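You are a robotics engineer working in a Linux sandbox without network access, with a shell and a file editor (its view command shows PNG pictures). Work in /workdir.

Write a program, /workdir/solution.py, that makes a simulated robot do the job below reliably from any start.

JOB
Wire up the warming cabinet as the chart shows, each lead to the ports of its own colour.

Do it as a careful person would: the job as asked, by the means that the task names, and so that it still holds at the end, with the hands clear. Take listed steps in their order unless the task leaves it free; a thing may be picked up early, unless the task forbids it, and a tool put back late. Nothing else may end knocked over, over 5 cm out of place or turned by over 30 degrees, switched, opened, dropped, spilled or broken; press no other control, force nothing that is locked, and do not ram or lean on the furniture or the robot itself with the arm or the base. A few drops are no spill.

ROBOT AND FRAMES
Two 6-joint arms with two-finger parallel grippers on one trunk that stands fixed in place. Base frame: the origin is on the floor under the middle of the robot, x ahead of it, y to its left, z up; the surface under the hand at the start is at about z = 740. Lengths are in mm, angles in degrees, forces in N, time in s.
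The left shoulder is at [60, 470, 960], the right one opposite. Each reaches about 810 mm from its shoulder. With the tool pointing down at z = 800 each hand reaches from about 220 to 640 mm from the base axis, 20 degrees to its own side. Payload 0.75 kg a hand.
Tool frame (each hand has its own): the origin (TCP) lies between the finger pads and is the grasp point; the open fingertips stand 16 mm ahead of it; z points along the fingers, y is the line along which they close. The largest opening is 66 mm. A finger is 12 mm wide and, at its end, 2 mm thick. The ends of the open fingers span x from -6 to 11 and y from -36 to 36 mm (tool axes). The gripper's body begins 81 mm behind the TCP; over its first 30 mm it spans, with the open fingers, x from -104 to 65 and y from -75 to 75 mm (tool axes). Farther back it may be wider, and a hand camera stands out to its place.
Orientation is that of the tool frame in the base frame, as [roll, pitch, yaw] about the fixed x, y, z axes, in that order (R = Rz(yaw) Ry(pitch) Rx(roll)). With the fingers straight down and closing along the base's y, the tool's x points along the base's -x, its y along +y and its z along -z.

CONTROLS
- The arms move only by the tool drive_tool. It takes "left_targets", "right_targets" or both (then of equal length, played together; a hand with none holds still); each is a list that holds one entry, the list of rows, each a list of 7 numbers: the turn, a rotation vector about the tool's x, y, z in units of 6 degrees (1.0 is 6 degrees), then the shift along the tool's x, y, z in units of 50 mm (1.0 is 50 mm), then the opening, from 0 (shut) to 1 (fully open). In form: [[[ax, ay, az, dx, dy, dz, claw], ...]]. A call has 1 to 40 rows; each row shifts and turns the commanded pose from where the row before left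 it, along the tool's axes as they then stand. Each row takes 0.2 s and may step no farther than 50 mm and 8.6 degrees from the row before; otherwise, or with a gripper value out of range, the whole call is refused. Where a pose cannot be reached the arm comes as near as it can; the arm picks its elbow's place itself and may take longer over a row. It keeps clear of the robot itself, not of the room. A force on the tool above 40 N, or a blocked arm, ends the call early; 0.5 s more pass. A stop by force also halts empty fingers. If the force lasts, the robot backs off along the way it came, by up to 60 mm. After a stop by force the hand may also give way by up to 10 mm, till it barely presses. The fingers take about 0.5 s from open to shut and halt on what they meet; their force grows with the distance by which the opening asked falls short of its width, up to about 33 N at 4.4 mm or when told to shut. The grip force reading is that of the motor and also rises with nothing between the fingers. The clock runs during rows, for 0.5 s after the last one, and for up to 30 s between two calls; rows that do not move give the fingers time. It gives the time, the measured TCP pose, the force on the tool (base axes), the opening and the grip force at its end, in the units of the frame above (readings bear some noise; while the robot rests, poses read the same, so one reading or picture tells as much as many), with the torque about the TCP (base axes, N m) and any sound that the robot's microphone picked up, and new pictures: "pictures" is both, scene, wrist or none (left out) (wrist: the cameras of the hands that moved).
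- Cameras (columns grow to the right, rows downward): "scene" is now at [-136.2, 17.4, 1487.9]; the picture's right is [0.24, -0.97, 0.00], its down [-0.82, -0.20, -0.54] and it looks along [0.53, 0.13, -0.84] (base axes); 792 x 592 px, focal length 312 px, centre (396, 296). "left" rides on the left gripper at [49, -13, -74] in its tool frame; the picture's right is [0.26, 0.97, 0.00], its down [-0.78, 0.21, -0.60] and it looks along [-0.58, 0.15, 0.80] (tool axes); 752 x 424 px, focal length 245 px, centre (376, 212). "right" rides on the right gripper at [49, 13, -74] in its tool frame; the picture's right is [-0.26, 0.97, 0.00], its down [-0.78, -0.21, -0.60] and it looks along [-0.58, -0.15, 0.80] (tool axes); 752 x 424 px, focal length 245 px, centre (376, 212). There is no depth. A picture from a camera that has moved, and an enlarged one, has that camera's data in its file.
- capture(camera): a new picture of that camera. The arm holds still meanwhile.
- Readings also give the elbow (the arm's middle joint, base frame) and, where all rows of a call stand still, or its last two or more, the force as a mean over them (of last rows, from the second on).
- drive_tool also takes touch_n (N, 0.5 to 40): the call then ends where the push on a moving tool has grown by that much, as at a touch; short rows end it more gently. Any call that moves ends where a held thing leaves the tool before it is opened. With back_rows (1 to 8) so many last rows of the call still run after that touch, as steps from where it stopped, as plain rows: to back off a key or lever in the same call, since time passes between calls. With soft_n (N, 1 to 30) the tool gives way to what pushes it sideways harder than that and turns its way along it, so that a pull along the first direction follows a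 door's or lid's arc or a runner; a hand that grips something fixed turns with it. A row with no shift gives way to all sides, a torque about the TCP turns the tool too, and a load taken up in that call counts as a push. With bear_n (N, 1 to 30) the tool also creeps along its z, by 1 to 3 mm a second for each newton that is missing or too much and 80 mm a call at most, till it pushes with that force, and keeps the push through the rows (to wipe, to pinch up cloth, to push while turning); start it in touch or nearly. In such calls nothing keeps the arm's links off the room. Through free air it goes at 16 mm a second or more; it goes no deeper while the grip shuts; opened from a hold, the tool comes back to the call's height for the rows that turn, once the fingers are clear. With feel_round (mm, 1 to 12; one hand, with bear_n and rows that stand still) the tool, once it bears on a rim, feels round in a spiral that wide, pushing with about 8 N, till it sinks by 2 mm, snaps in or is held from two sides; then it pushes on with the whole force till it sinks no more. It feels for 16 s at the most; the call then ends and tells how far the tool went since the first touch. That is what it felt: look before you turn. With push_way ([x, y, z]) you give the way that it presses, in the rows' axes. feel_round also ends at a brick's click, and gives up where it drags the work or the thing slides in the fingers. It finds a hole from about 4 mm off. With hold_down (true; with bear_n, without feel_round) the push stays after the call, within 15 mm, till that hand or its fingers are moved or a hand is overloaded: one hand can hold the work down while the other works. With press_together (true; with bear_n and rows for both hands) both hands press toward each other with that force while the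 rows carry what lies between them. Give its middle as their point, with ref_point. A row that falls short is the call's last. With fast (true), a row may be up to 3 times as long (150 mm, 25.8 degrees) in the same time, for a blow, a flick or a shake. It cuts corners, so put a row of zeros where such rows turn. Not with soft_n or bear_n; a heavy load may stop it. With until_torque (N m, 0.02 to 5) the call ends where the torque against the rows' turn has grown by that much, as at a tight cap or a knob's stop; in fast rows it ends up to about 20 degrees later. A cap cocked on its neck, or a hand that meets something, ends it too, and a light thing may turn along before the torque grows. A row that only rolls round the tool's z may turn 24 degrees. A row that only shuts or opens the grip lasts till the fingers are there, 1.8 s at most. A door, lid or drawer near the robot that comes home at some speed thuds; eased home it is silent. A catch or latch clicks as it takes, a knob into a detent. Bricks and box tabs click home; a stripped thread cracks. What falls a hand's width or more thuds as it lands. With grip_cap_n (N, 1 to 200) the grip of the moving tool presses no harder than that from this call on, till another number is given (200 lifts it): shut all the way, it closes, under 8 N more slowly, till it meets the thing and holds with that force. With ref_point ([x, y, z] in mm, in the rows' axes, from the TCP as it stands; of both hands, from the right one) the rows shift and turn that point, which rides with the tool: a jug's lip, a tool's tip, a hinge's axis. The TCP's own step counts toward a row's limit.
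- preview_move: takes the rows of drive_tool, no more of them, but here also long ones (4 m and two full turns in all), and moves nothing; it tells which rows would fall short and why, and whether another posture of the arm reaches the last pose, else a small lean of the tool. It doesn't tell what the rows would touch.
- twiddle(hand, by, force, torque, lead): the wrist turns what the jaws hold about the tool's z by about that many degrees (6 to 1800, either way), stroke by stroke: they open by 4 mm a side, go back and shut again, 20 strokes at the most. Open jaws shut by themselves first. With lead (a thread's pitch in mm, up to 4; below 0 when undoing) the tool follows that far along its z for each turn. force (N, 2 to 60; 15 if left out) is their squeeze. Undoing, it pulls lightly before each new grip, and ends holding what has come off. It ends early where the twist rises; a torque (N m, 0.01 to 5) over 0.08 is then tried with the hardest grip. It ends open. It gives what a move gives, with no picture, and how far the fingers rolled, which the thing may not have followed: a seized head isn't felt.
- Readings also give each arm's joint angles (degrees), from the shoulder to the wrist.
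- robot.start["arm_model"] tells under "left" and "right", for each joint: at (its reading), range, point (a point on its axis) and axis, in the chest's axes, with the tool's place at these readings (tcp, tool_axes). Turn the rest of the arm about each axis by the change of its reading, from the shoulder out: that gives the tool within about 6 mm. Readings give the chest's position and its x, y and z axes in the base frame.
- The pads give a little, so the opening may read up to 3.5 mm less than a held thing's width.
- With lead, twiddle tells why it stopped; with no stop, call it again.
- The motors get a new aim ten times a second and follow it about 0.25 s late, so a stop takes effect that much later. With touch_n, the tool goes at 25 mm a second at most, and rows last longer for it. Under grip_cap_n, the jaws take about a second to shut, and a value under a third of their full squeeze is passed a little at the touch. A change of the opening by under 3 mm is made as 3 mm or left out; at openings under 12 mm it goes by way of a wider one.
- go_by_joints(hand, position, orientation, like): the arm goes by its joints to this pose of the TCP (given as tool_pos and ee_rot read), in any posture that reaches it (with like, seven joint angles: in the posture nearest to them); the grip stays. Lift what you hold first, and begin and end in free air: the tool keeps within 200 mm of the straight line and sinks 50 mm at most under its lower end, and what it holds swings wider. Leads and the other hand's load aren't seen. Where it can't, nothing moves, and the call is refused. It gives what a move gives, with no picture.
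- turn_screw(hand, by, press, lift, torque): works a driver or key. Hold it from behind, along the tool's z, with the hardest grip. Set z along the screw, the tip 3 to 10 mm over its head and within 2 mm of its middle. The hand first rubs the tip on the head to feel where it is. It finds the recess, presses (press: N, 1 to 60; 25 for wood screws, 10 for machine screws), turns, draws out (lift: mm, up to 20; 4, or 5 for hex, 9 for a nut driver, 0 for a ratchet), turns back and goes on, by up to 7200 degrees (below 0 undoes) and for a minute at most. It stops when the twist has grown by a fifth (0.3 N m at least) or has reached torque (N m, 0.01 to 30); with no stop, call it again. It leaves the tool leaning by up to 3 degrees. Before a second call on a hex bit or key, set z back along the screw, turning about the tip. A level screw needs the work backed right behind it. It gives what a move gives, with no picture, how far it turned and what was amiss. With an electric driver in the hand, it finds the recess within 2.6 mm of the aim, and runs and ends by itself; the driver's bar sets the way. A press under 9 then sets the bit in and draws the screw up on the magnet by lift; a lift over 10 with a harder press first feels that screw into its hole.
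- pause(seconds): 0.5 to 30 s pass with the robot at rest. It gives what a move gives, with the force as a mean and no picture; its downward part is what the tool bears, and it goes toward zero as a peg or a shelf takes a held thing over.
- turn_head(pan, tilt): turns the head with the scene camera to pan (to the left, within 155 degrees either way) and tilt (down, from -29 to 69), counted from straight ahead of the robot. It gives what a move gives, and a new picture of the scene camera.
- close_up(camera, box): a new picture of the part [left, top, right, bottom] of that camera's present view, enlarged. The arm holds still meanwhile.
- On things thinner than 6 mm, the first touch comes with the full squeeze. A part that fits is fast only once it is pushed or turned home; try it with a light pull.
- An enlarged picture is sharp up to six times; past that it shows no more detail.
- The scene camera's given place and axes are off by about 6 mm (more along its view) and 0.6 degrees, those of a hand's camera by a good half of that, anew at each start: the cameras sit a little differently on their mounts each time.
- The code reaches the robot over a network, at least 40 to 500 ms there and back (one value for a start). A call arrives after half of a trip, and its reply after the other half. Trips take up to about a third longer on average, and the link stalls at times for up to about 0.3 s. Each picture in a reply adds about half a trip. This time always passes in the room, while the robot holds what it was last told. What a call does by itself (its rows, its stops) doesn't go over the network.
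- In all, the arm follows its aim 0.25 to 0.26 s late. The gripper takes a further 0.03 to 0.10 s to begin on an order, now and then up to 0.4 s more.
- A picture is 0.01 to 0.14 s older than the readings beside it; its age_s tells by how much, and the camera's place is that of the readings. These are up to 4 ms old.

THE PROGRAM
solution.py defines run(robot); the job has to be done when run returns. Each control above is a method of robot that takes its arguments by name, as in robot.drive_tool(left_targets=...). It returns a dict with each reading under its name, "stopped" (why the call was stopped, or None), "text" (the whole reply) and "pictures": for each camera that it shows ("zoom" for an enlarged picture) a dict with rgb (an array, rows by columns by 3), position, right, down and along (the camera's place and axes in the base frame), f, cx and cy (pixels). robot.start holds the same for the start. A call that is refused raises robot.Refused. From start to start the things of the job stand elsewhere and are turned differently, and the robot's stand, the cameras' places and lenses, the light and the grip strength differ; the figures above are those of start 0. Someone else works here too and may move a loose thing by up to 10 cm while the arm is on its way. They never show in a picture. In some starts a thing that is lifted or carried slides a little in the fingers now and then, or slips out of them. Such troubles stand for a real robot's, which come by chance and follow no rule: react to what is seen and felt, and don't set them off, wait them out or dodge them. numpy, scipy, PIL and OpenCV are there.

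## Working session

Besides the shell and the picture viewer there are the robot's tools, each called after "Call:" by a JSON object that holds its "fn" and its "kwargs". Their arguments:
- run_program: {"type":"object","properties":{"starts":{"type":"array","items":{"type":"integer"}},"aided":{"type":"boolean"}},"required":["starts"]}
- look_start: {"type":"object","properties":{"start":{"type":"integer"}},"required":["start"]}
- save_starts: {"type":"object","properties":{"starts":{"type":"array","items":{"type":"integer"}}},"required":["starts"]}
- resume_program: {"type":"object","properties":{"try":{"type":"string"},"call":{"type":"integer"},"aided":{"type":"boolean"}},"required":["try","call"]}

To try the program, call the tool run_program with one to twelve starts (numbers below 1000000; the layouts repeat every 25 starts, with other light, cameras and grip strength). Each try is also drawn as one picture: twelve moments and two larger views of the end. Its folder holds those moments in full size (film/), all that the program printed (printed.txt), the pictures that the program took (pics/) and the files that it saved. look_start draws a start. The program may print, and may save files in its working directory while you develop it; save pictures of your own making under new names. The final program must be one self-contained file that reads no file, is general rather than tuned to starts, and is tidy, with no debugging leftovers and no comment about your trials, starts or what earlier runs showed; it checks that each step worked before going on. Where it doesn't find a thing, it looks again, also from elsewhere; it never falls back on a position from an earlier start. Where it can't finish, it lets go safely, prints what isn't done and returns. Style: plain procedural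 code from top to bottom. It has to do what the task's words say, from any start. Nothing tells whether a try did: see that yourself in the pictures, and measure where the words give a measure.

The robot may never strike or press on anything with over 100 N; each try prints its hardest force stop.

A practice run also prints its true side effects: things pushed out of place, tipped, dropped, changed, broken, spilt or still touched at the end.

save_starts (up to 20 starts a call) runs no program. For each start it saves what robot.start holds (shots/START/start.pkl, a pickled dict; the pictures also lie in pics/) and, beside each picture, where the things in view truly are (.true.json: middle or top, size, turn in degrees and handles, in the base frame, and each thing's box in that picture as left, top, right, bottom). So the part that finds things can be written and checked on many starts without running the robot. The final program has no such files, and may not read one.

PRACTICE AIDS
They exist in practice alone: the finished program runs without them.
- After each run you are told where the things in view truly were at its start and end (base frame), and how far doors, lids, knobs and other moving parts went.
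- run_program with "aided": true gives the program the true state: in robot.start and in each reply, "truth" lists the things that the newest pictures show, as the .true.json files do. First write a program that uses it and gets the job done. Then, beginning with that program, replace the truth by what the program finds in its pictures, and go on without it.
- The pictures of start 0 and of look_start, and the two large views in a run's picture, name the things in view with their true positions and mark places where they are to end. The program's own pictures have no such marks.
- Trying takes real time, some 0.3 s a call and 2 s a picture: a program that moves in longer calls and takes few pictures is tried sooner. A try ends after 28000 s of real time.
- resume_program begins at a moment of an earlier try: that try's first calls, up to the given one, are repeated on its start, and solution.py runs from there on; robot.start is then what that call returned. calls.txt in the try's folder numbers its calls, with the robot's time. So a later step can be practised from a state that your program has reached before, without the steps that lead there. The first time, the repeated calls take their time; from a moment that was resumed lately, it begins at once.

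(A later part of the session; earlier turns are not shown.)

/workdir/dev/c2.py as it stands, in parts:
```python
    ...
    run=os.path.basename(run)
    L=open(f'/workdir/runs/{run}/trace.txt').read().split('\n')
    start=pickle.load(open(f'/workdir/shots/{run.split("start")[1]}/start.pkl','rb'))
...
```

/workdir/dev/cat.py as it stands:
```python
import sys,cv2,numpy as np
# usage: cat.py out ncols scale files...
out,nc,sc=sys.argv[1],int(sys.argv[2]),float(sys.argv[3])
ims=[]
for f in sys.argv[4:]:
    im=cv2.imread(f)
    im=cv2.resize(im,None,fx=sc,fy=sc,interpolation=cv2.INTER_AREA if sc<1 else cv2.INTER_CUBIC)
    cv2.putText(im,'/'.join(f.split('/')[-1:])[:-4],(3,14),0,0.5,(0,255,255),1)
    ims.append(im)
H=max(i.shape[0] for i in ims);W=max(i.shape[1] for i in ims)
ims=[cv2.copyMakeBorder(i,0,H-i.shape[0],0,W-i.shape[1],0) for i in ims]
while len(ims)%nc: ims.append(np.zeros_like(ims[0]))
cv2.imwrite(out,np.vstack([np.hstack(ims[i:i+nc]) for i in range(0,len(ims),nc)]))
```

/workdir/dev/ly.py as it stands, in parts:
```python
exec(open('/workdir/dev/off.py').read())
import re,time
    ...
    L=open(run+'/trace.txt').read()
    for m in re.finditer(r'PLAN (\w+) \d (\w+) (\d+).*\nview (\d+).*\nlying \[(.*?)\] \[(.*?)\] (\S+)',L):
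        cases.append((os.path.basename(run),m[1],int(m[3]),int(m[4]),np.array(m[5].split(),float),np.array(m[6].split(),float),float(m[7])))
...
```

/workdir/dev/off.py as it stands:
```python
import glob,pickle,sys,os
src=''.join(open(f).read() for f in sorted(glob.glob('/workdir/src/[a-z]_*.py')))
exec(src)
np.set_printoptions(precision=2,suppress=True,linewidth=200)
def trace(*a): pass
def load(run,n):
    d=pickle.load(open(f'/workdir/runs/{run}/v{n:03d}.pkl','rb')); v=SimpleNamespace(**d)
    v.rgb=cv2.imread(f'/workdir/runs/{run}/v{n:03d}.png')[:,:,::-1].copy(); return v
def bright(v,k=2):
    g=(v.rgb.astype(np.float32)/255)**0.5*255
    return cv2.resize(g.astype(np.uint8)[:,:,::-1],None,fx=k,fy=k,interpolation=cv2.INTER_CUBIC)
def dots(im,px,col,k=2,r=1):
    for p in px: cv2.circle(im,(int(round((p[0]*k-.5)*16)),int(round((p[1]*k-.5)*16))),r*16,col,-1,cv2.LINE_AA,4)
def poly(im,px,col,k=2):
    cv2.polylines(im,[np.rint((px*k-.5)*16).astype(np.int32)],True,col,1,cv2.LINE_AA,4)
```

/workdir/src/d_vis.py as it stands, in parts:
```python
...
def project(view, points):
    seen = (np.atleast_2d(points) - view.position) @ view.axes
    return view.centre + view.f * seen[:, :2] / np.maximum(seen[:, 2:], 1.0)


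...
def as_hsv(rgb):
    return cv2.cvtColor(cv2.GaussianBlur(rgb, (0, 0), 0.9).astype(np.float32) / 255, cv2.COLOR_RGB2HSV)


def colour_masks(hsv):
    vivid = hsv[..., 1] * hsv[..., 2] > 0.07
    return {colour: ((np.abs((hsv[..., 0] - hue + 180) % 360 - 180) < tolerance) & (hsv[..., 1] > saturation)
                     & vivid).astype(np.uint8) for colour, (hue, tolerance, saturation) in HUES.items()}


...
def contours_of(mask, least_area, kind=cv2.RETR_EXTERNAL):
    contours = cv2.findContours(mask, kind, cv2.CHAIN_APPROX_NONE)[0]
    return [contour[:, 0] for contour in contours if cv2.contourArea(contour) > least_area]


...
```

```bash
cd /workdir && sed -i "s/ex=\[l.strip()\[:110\]/ex=[l.strip()[:28]/; s/ex\[:4\]/ex[:5]/" dev/sum.py; python3 dev/sum.py s 021 | cut -c1-420; echo; grep -v '^view\|^ring\|^offsets\|^settle\|^push\|^line' runs/021_start14/trace.txt | grep -m3 -B4 'stopped' | sed 's/ (the readings are from after.*one//' | cut -c1-330
```

```text
021_start12 7 plans;  
021_start13 7 plans;  
021_start14 34 plans; orange5@328(r t45 FAIL looks0 lines0) orange5@349(r t45 FAIL looks0 lines0) orange5@370(r t45 FAIL looks0 lines0) orange5@391(r t45 FAIL looks0 lines0) orange5@412(r t45 FAIL looks0 lines0) orange5@433(r t45 FAIL looks0 lines0) orange5@454(r t45 FAIL looks0 lines0) orange5@475(r t40 FAIL looks0 lines0) ["#331 drive_tool 472.10 ['sto", "#352 drive_tool 503.80 ['sto", "#373 drive_tool 535.70 ['sto
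021_start15 7 plans;  
021_start16 18 plans; green4@95(l t30 FAIL looks0 lines0) red1@185(l t40 FAIL looks0 lines0) red1@193(l t40 FAIL looks0 lines0) red1@325(l t40 FAIL looks0 lines0) red1@333(l t40 FAIL looks0 lines0) red1@341(l t40 FAIL looks0 lines0) red1@349(l t40 FAIL looks0 lines0) red1@357(l t40 FAIL looks0 lines0) ["#188 drive_tool 231.40 ['sto", "#196 drive_tool 241.30 ['sto", "#328 drive_tool 415.60 ['sto", "#336 drive_tool 425
021_start17 10 plans; orange5@297(r t45 FAIL looks0 lines0) orange5@328(r t30 FAIL looks0 lines0) orange5@349(r t30 FAIL looks1 lines0) orange5@375(r t35 ok looks2 lines3) ["#319 drive_tool 438.30 ['sto"]
021_start18 7 plans;  
021_start19 7 plans; blue6@252(r t45 ok looks2 lines3) ['#38 go_by_joints REFUSED it ', "#280 drive_tool 333.40 ['sto"]
021_start20 22 plans; blue6@243(r t45 FAIL looks0 lines0) blue6@255(r t45 FAIL looks0 lines0) blue6@267(r t45 FAIL looks0 lines0) blue6@279(r t45 FAIL looks0 lines0) blue6@291(r t45 FAIL looks0 lines0) blue6@303(r t45 FAIL looks0 lines0) blue6@315(r t45 FAIL looks0 lines0) blue6@327(r t45 FAIL looks0 lines0) 
021_start21 40 plans; red0@55(l t45 FAIL looks0 lines0) blue3@228(l t30 ok looks1 lines4) red0@320(l t30 FAIL looks0 lines0) red0@329(l t30 FAIL looks0 lines0) red0@338(l t30 FAIL looks0 lines0) red0@347(l t30 FAIL looks0 lines0) red0@356(l t30 FAIL looks0 lines0) red0@365(l t30 FAIL looks0 lines0) ["#508 drive_tool 604.50 ['sto", "#525 drive_tool 627.30 ['sto", "#581 drive_tool 691.90 ['sto", "#602 drive_tool 717.80
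021_start22 7 plans;  
021_start23 7 plans;  

RESULT blue 6 True
NOPLAN orange 5 namespace(colour='orange', centre=([ 414.42, -380.68,  746.44]), axis=([ 0.78, -0.62,  0.  ]), clutter=np.float64(0.042))
NOPLAN orange 5 namespace(colour='orange', centre=([ 414.73, -381.22,  746.44]), axis=([ 0.77, -0.64,  0.  ]), clutter=np.float64(0.032))
PLAN orange 5 right 45 0 3.05 [ 36.18   7.15 131.81 110.38 -43.85 -60.71] way_to_port call 328
   #331 drive_tool 472.10 ['stopped in row 3 (right hand): the force on the tool passed its limit at 54 N'] [[326.6, 473.0, 1056.7], [0.2, -19.5, 0.0, 110.8, -1.1, 85.7, -3.2], [0.1, -0.6, 0.9], [428.0, -357.4, 889.6], [37.0, 7.1, 0.0, 132.3, 104.1, -42.8, -50.8], [-3.3, -2.2, 5.4]]
RESULT orange 5 False
PLAN orange 5 right 45 0 3.06 [ 36.43   7.73 130.95 111.54 -45.06 -60.44] way_to_port call 349
   #352 drive_tool 503.80 ['stopped in row 3 (right hand): the force on the tool passed its limit at 66 N'] [[326.5, 472.9, 1056.1], [0.2, -19.5, 0.0, 110.8, -1.1, 85.7, -3.1], [0.9, 0.3, 1.4], [430.1, -356.4, 888.2], [37.4, 8.2, 0.0, 131.6, 103.8, -43.9, -47.0], [-4.7, -0.7, 8.4]]
RESULT orange 5 False
PLAN orange 5 right 45 0 3.06 [ 36.36   7.64 131.07 111.36 -44.87 -60.49] way_to_port call 370
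   #373 drive_tool 535.70 ['stopped in row 3 (right hand): the force on the tool passed its limit at 41 N'] [[326.1, 472.8, 1056.9], [0.4, -19.8, 0.0, 111.0, -1.3, 85.5, -2.8], [0.2, 0.2, 1.7], [428.7, -358.3, 890.1], [36.9, 7.4, 0.0, 131.1, 106.9, -43.7, -53.7], [-2.8, 0.5, 0.7]]
```

```bash
cd /workdir && F='^view\|^ring\|^offsets\|^push\|^line'; c(){ sed 's/ (the readings are from after.*one//; s/the force on the tool passed its limit//; s/namespace//' | cut -c1-${1:-300}; }; echo == 16; grep -v "$F" runs/021_start16/trace.txt | grep -A5 'call 95$\|call 185$' | c; grep '^PLAN' runs/021_start16/trace.txt | tail -3|c; echo == 17; grep -v "$F" runs/021_start17/trace.txt | sed -n '/call 297$/,/call 375$/p' | c;  grep '^seat' runs/021_start17/trace.txt | sed -n 3,7p; echo == 20;  grep -v "$F" runs/021_start20/trace.txt | grep -m3 'NOPLAN' | c;  grep -v "$F" runs/021_start20/trace.txt | grep -A4 'call 243$' | c; echo == 21; grep -v "$F" runs/021_start21/trace.txt | grep -A7 'call 55$\|call 320$' | c
```

```text
== 16
PLAN green 4 left 30 0 0.85 [ 56.07  35.16  77.03 -30.32  56.24  77.72] way_to_port call 95
lying [436.03  62.61 747.28] [3.33 0.69] 215.81 expected [437.77  62.01 747.61]
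settle [-0.26 -3.23  2.62]
settle [-0.02 -1.3   2.94]
settle [-0.02 -1.2   2.94]
settle [ 0.63 -1.01  3.07]
--
PLAN red 1 left 40 0 2.19 [ 39.76  18.29 110.82 -52.9   45.97 104.61] way_to_port call 185
   #188 drive_tool 231.40 ['stopped in row 5 (left hand):  at 48 N'] [[469.1, 277.6, 853.3], [40.3, 22.0, 0.0, 112.9, -60.3, 42.9, 115.5], [-10.4, 3.7, 6.2], [313.7, -471.1, 1053.4], [-0.3, -19.3, 0.0, 111.1, 0.1, 89.1, 0.1], [-2.7, 0.7, -1.2]]
RESULT red 1 False
PLAN red 1 left 40 0 2.19 [ 39.85  18.48 110.51 -52.68  46.45 104.89] way_to_port call 193
   #196 drive_tool 241.30 ['stopped in row 5 (left hand):  at 58 N'] [[471.6, 278.6, 854.8], [40.2, 22.1, 0.0, 112.7, -61.1, 43.1, 116.4], [-15.8, 7.3, 19.6], [313.8, -471.0, 1053.4], [-0.3, -19.3, 0.0, 111.1, 0.1, 89.1, 0.1], [-3.4, -0.2, -0.8]]
RESULT red 1 False
PLAN red 1 left 40 0 2.19 [ 39.77  18.32 110.76 -52.87  46.04 104.65] way_to_port call 373
PLAN red 1 left 40 0 2.19 [ 39.83  18.41 110.62 -52.75  46.31 104.82] way_to_port call 381
PLAN red 1 left 40 0 2.19 [ 39.86  18.45 110.55 -52.71  46.41 104.88] way_to_port call 389
== 17
PLAN orange 5 right 45 0 6.14 [ 17.83 -12.13 156.19  50.89 -10.8  -39.81] way_to_port call 297
lying [ 366.54 -403.83  747.56] [ 0.85 -0.72] 225.69 expected [ 368.82 -402.97  745.91]
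settle [-0.42 -0.75 -0.58]
settle [-2.7  -0.96 -1.77]
settle [-2.73 -1.1  -1.41]
settle [-2.19 -0.91 -2.05]
settle [-2.61 -0.99 -1.38]
grasp 13.10 [1.2 2.  7. ]
held [ 8.15 -0.09  9.44] [  1.5  -46.16] 139.08
settle [ 1.37 15.92  4.98]
settle [ 1.51 14.05  4.88]
settle [ 1.73 11.69  4.38]
settle [ 0.28 10.6   3.16]
held [ 7.23 -0.25 15.24] [  5.87 -71.18] 34.89
   #319 drive_tool 438.30 ['stopped in row 8 (right hand):  at 44 N'] [[317.6, 472.3, 1055.2], [-1.4, -20.2, 0.0, 111.6, 1.1, 87.1, -1.5], [-5.4, -0.1, -3.9], [382.9, -354.7, 765.5], [33.9, 26.6, 0.0, 148.3, 38.7, -42.6, -2.6], [3.6, 3.6, -8.3]]
RESULT orange 5 False
PLAN orange 5 right 30 -15 1.41 [ 29.23  -3.84 137.66 -42.82  34.87  83.  ] way_to_port call 328
lying [ 371.79 -372.09  751.04] [-11.78  12.73] 181.20 expected [ 378.32 -374.29  745.91]
settle [-1.42 -2.64 -2.29]
settle [-7.78 -5.12 -3.49]
settle [-1.97 -0.61 -0.47]
settle [ -4.76 -10.35  -7.89]
settle [-5.   -7.25 -7.49]
settle [1.02 2.45 4.44]
settle [ 3.11 -4.73  2.91]
RESULT orange 5 False
PLAN orange 5 right 30 -15 1.40 [ 29.03  -3.94 137.78 -42.54  33.78  80.9 ] way_to_port call 349
lying [ 373.44 -370.34  749.79] [-11.02  10.88] 217.39 expected [ 379.29 -372.12  745.91]
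settle [-0.82 -0.46  1.45]
settle [-3.63 -3.25 -1.73]
settle [-0.49  0.43  0.74]
grasp 11.70 [1.7 1.4 3.6]
held [ 5.35  0.03 11.07] [ -0.25 -19.46] 149.88
settle [ 0.65 -2.12  0.25]
held [ 5.33  0.01 11.1 ] [ -0.09 -19.33] 151.24
port [ 451.17 -342.09  779.9 ] [-0.13 -0.27  0.64] 166.29
RESULT orange 5 False
PLAN orange 5 right 35 0 2.52 [ 30.28  -4.48 140.9  -49.2   18.15  67.19] way_to_port call 375
seat [-0.13  0.01 -0.22] 106.87 [16.6  -0.46 -0.9 ] 191.83 1
seat [-0.34 -0.05 -0.55] 108.98 [16.22 -0.24 -0.96] 191.14 1
seat [-0.31  0.43  0.01] 107.16 [15.82 -0.24 -0.9 ] 178.35 1
seat [-0.43  0.23 -0.45] 107.36 [16.52 -0.21 -0.29] 201.51 1
seat [-0.2   0.32 -0.75] 105.80 [17.57 -0.39 -1.75] 192.60 1
== 20
NOPLAN red 0 (colour='red', centre=([471.81, 315.05, 747.  ]), axis=([0.81, 0.59, 0.  ]), clutter=np.float64(0.0))
NOPLAN red 0 (colour='red', centre=([471.77, 315.04, 747.  ]), axis=([0.81, 0.58, 0.  ]), clutter=np.float64(0.0))
NOPLAN red 0 (colour='red', centre=([471.7 , 314.94, 747.  ]), axis=([0.81, 0.59, 0.  ]), clutter=np.float64(0.0))
PLAN blue 6 right 45 0 6.73 [ 35.54  -2.46 144.88  24.28  -9.86 -17.02] way_to_port call 243
RESULT blue 6 False
NOPLAN red 0 (colour='red', centre=([471.77, 315.04, 747.  ]), axis=([0.81, 0.58, 0.  ]), clutter=np.float64(0.0))
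PLAN blue 6 right 45 0 6.85 [ 35.22  -2.49 144.92  20.33  -9.69 -13.68] way_to_port call 255
RESULT blue 6 False
== 21
PLAN red 0 left 45 0 6.99 [ 19.64   2.73 137.96  62.16  -9.78 -54.99] way_to_port call 55
RESULT red 0 False
PLAN green 4 right 30 0 2.81 [ 61.    49.29  50.77 -28.7   69.68  75.14] way_to_port call 64
lying [427.69  14.57 747.88] [-4.85 -0.19] 216.27 expected [430.3   15.02 746.28]
settle [0.78 1.82 2.27]
settle [2.13 1.83 3.83]
settle [-0.05  0.84  1.5 ]
settle [-0.66  0.27  0.68]
--
PLAN red 0 left 30 0 0.43 [ 28.53  10.85 117.48 -38.34  43.62  84.81] way_to_port call 320
lying [464.86 363.37 722.18] [28.85 12.76] 139.54 expected [450.72 352.87 747.17]
RESULT red 0 False
PLAN red 0 left 30 0 0.43 [ 28.52  10.89 117.41 -38.33  43.64  84.81] way_to_port call 329
lying [460.91 360.15 724.24] [31.51  6.36] 93.40 expected [450.97 352.82 747.17]
RESULT red 0 False
PLAN red 0 left 30 0 0.43 [ 28.47  10.82 117.52 -38.34  43.46  84.56] way_to_port call 338
lying [467.24 364.37 720.49] [29.03 13.15] 135.36 expected [450.97 352.89 747.17]
```

```bash
cd /workdir && python3 - <<'EOF'
exec(open('/workdir/dev/off.py').read())
import re
def vn(run,call,k=0):
    L=open(f'/workdir/runs/{run}/trace.txt').read(); L=L[L.index(f'call {call}\n',L.index('PLAN')):]
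    return int(re.findall(r'view (\d+)',L)[k])
out=[]
for i,(run,call,k,col) in enumerate((('021_start20',243,0,'blue'),('021_start21',55,0,'red'),('021_start21',320,0,'red'),('021_start17',297,2,'orange'))):
    n=vn(run,call,k); v=load(run,n); im=bright(v,1); print(run,n)
    hsv=as_hsv(v.rgb); m=colour_masks(hsv)[col]
    cv2.drawContours(im,[c for c in contours_of(m,10)],-1,(0,255,0),1); dots(im,project(v,v.point),(255,255,255),1,3)
    cv2.imwrite(f'dev/m{i}.png',im)
    px=project(v,v.point)[0].astype(int); print(hsv[px[1],px[0]],v.rgb[px[1],px[0]])
D=pickle.load(open('/workdir/runs/021_start17/drives.pkl','rb'))
for d in D:
    if 308<d['n']<320: print(d['n'],d['q'],d['aim']-d['q'],d['F'],d['gap'])
EOF
python3 dev/cat.py dev/a.png 2 1 dev/m0.png dev/m1.png dev/m2.png dev/m3.png
```

```text
021_start20 30
[217.96   0.71   0.27] [23 40 70]
021_start21 15
[357.18   0.72   0.46] [118  33  37]
021_start21 34
[355.75   0.68   0.65] [168  54  62]
021_start17 37
[20.45  0.8   0.22] [55 26 11]
309 [ 21.27   8.45 158.24  28.32 -31.13  -8.78] [-0.43 -1.69  0.11 -1.22  0.22  0.45] [ 10.2   4.2 -13.8] 13.1
311 [ 29.86  14.42 148.22  48.28 -29.28 -19.12] [ 2.59 -0.42 -1.31 -1.83  0.07  0.42] [ -9.9 -23.5   4.2] 13.3
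312 [ 30.73  20.   147.29  42.82 -33.78 -11.67] [ 2.13 -0.3  -1.13 -2.29 -0.03  0.26] [ -7.3 -18.8  10.6] 12.7
313 [ 28.88  21.2  144.88  41.42 -32.35 -12.63] [ 1.28 -0.74 -1.47 -1.98  0.7  -0.35] [-18. -17.  13.] 12.2
314 [ 28.91  21.06 144.8   41.13 -31.91 -13.02] [ 2.43 -2.12 -1.62 -2.09  0.46 -0.18] [-12.7 -21.5  -1.6] 12.2
315 [ 29.27  20.97 144.69  41.46 -31.78 -13.62] [ 2.48 -2.2  -1.71 -2.76  0.32  0.35] [-11.9 -25.6  -4. ] 12.2
316 [ 29.26  20.99 144.61  40.89 -32.07 -12.59] [ 2.88 -2.35 -1.78 -2.59  0.02 -0.27] [ -9.7 -25.8  -4.1] 12.2
318 [ 33.57  18.97 150.89  42.85 -36.77  -8.73] [ 2.68 -1.72 -0.09 -0.96  0.64 -0.21] [ 14.9 -14.5  -8.3] 12.2
319 [ 33.92  26.67 148.32  38.65 -42.69  -2.55] [0. 0. 0. 0. 0. 0.] [ 3.6  3.6 -8.3] 2.5
```

View /workdir/dev/a.png

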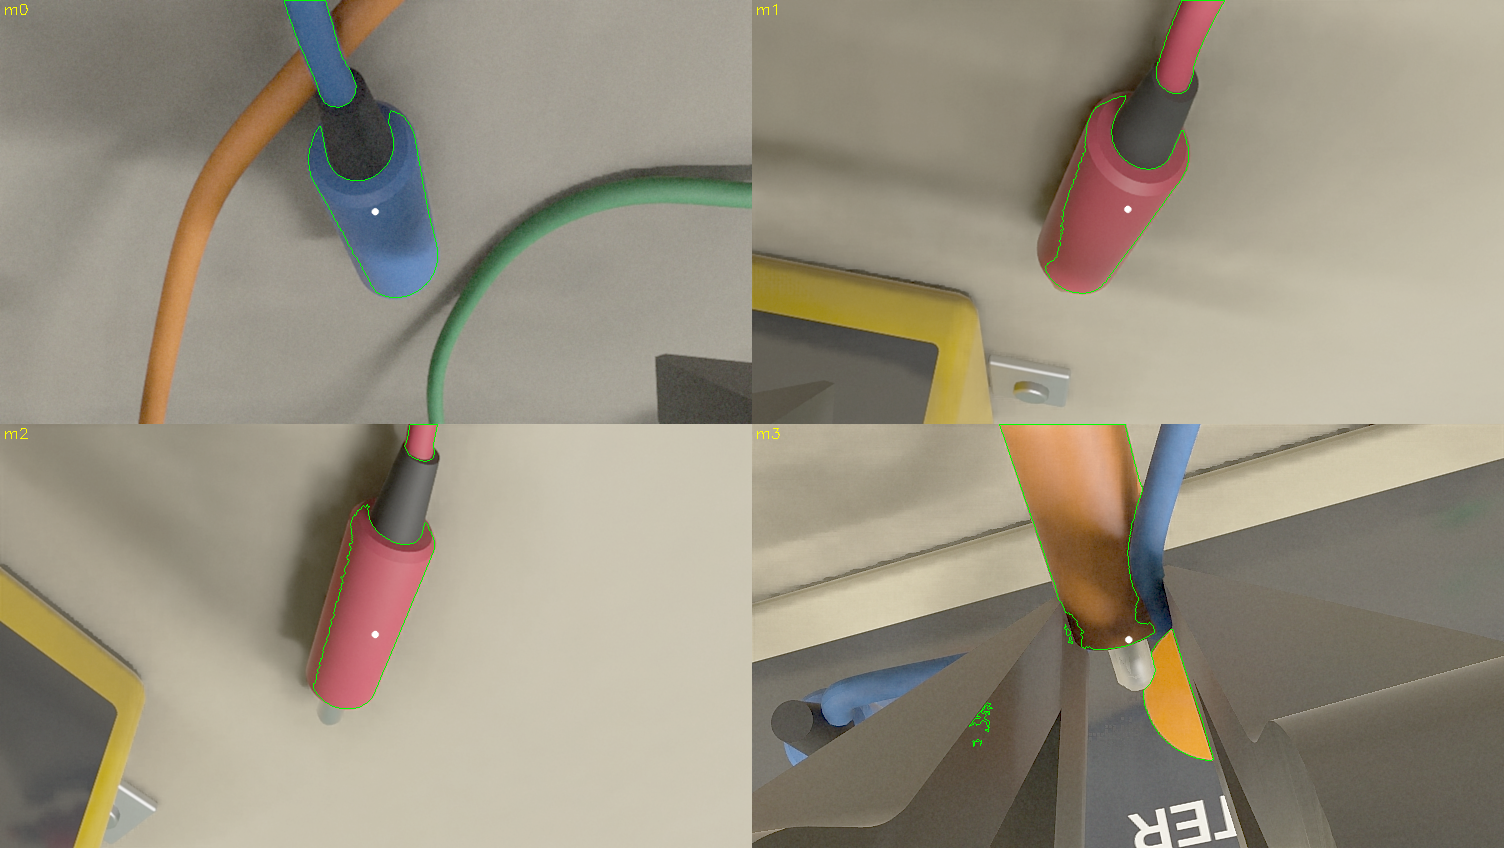

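```bash
cd /workdir && grep -h -B3 -A1 'REFUSED\|#280' runs/021_start19/trace.txt | grep -v '^view\|^ring\|^offs' | cut -c1-260; python3 - <<'EOF'
import cv2,numpy as np
im=cv2.imread('/workdir/runs/021_start18/map01.jpg'); im=((im/255.)**0.6*255).astype(np.uint8)
for y in range(-400,401,50):
    c=int((620-y)*2); cv2.line(im,(c,520),(c,560),(0,0,255),1); cv2.putText(im,str(y),(c-22,585),0,0.8,(0,0,0),2)
cv2.imwrite('/workdir/dev/a.png',cv2.resize(im[330:600,400:2080],None,fx=.85,fy=.85,interpolation=cv2.INTER_AREA))
EOF
grep -m1 'offsets left' runs/021_start18/trace.txt | cut -c1-200; grep -m2 'lying' runs/021_start18/trace.txt
```

```text
   #38 go_by_joints REFUSED it found no way there; nothing moved
--
push 8.75 [ 4.31 -0.25 -1.96] [-30.6  -4.   12.6] 12.40
push 11.25 [ 4.48 -0.18 -2.03] [-30.3  -3.8  16.5] 12.40
push 13.57 [ 4.85 -0.22 -2.23] [-36.   -3.4  12. ] 12.40
   #280 drive_tool 333.40 ['stopped in row 3 (right hand): the force on the tool passed its limit at 40 N (the readings are from after the stop); the commanded pose is now the measured one'] [[322.8, 459.6, 1056.5], [-1.1, -20.2, 0.0, 111.5, 4.5, 85.7, 0.6], [
push 15.70 [ 5.11 -0.49 -2.  ] [-3.1 -0.8  6.8] 12.40
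offsets left [ 0.1   0.35  0.23 -2.05  0.14 -1.88] 2 0.14 {1: ([443.77, 115.26, 780.35,   0.09]), 2: ([444.78,  65.44, 780.37,   0.06])}
lying [393.38   9.61 748.43] [-5.6   0.67] 218.74 expected [395.45  10.18 748.  ]
lying [382.45  48.46 746.5 ] [-7.92 -0.2 ] 250.39 expected [383.85  47.63 745.87]
```

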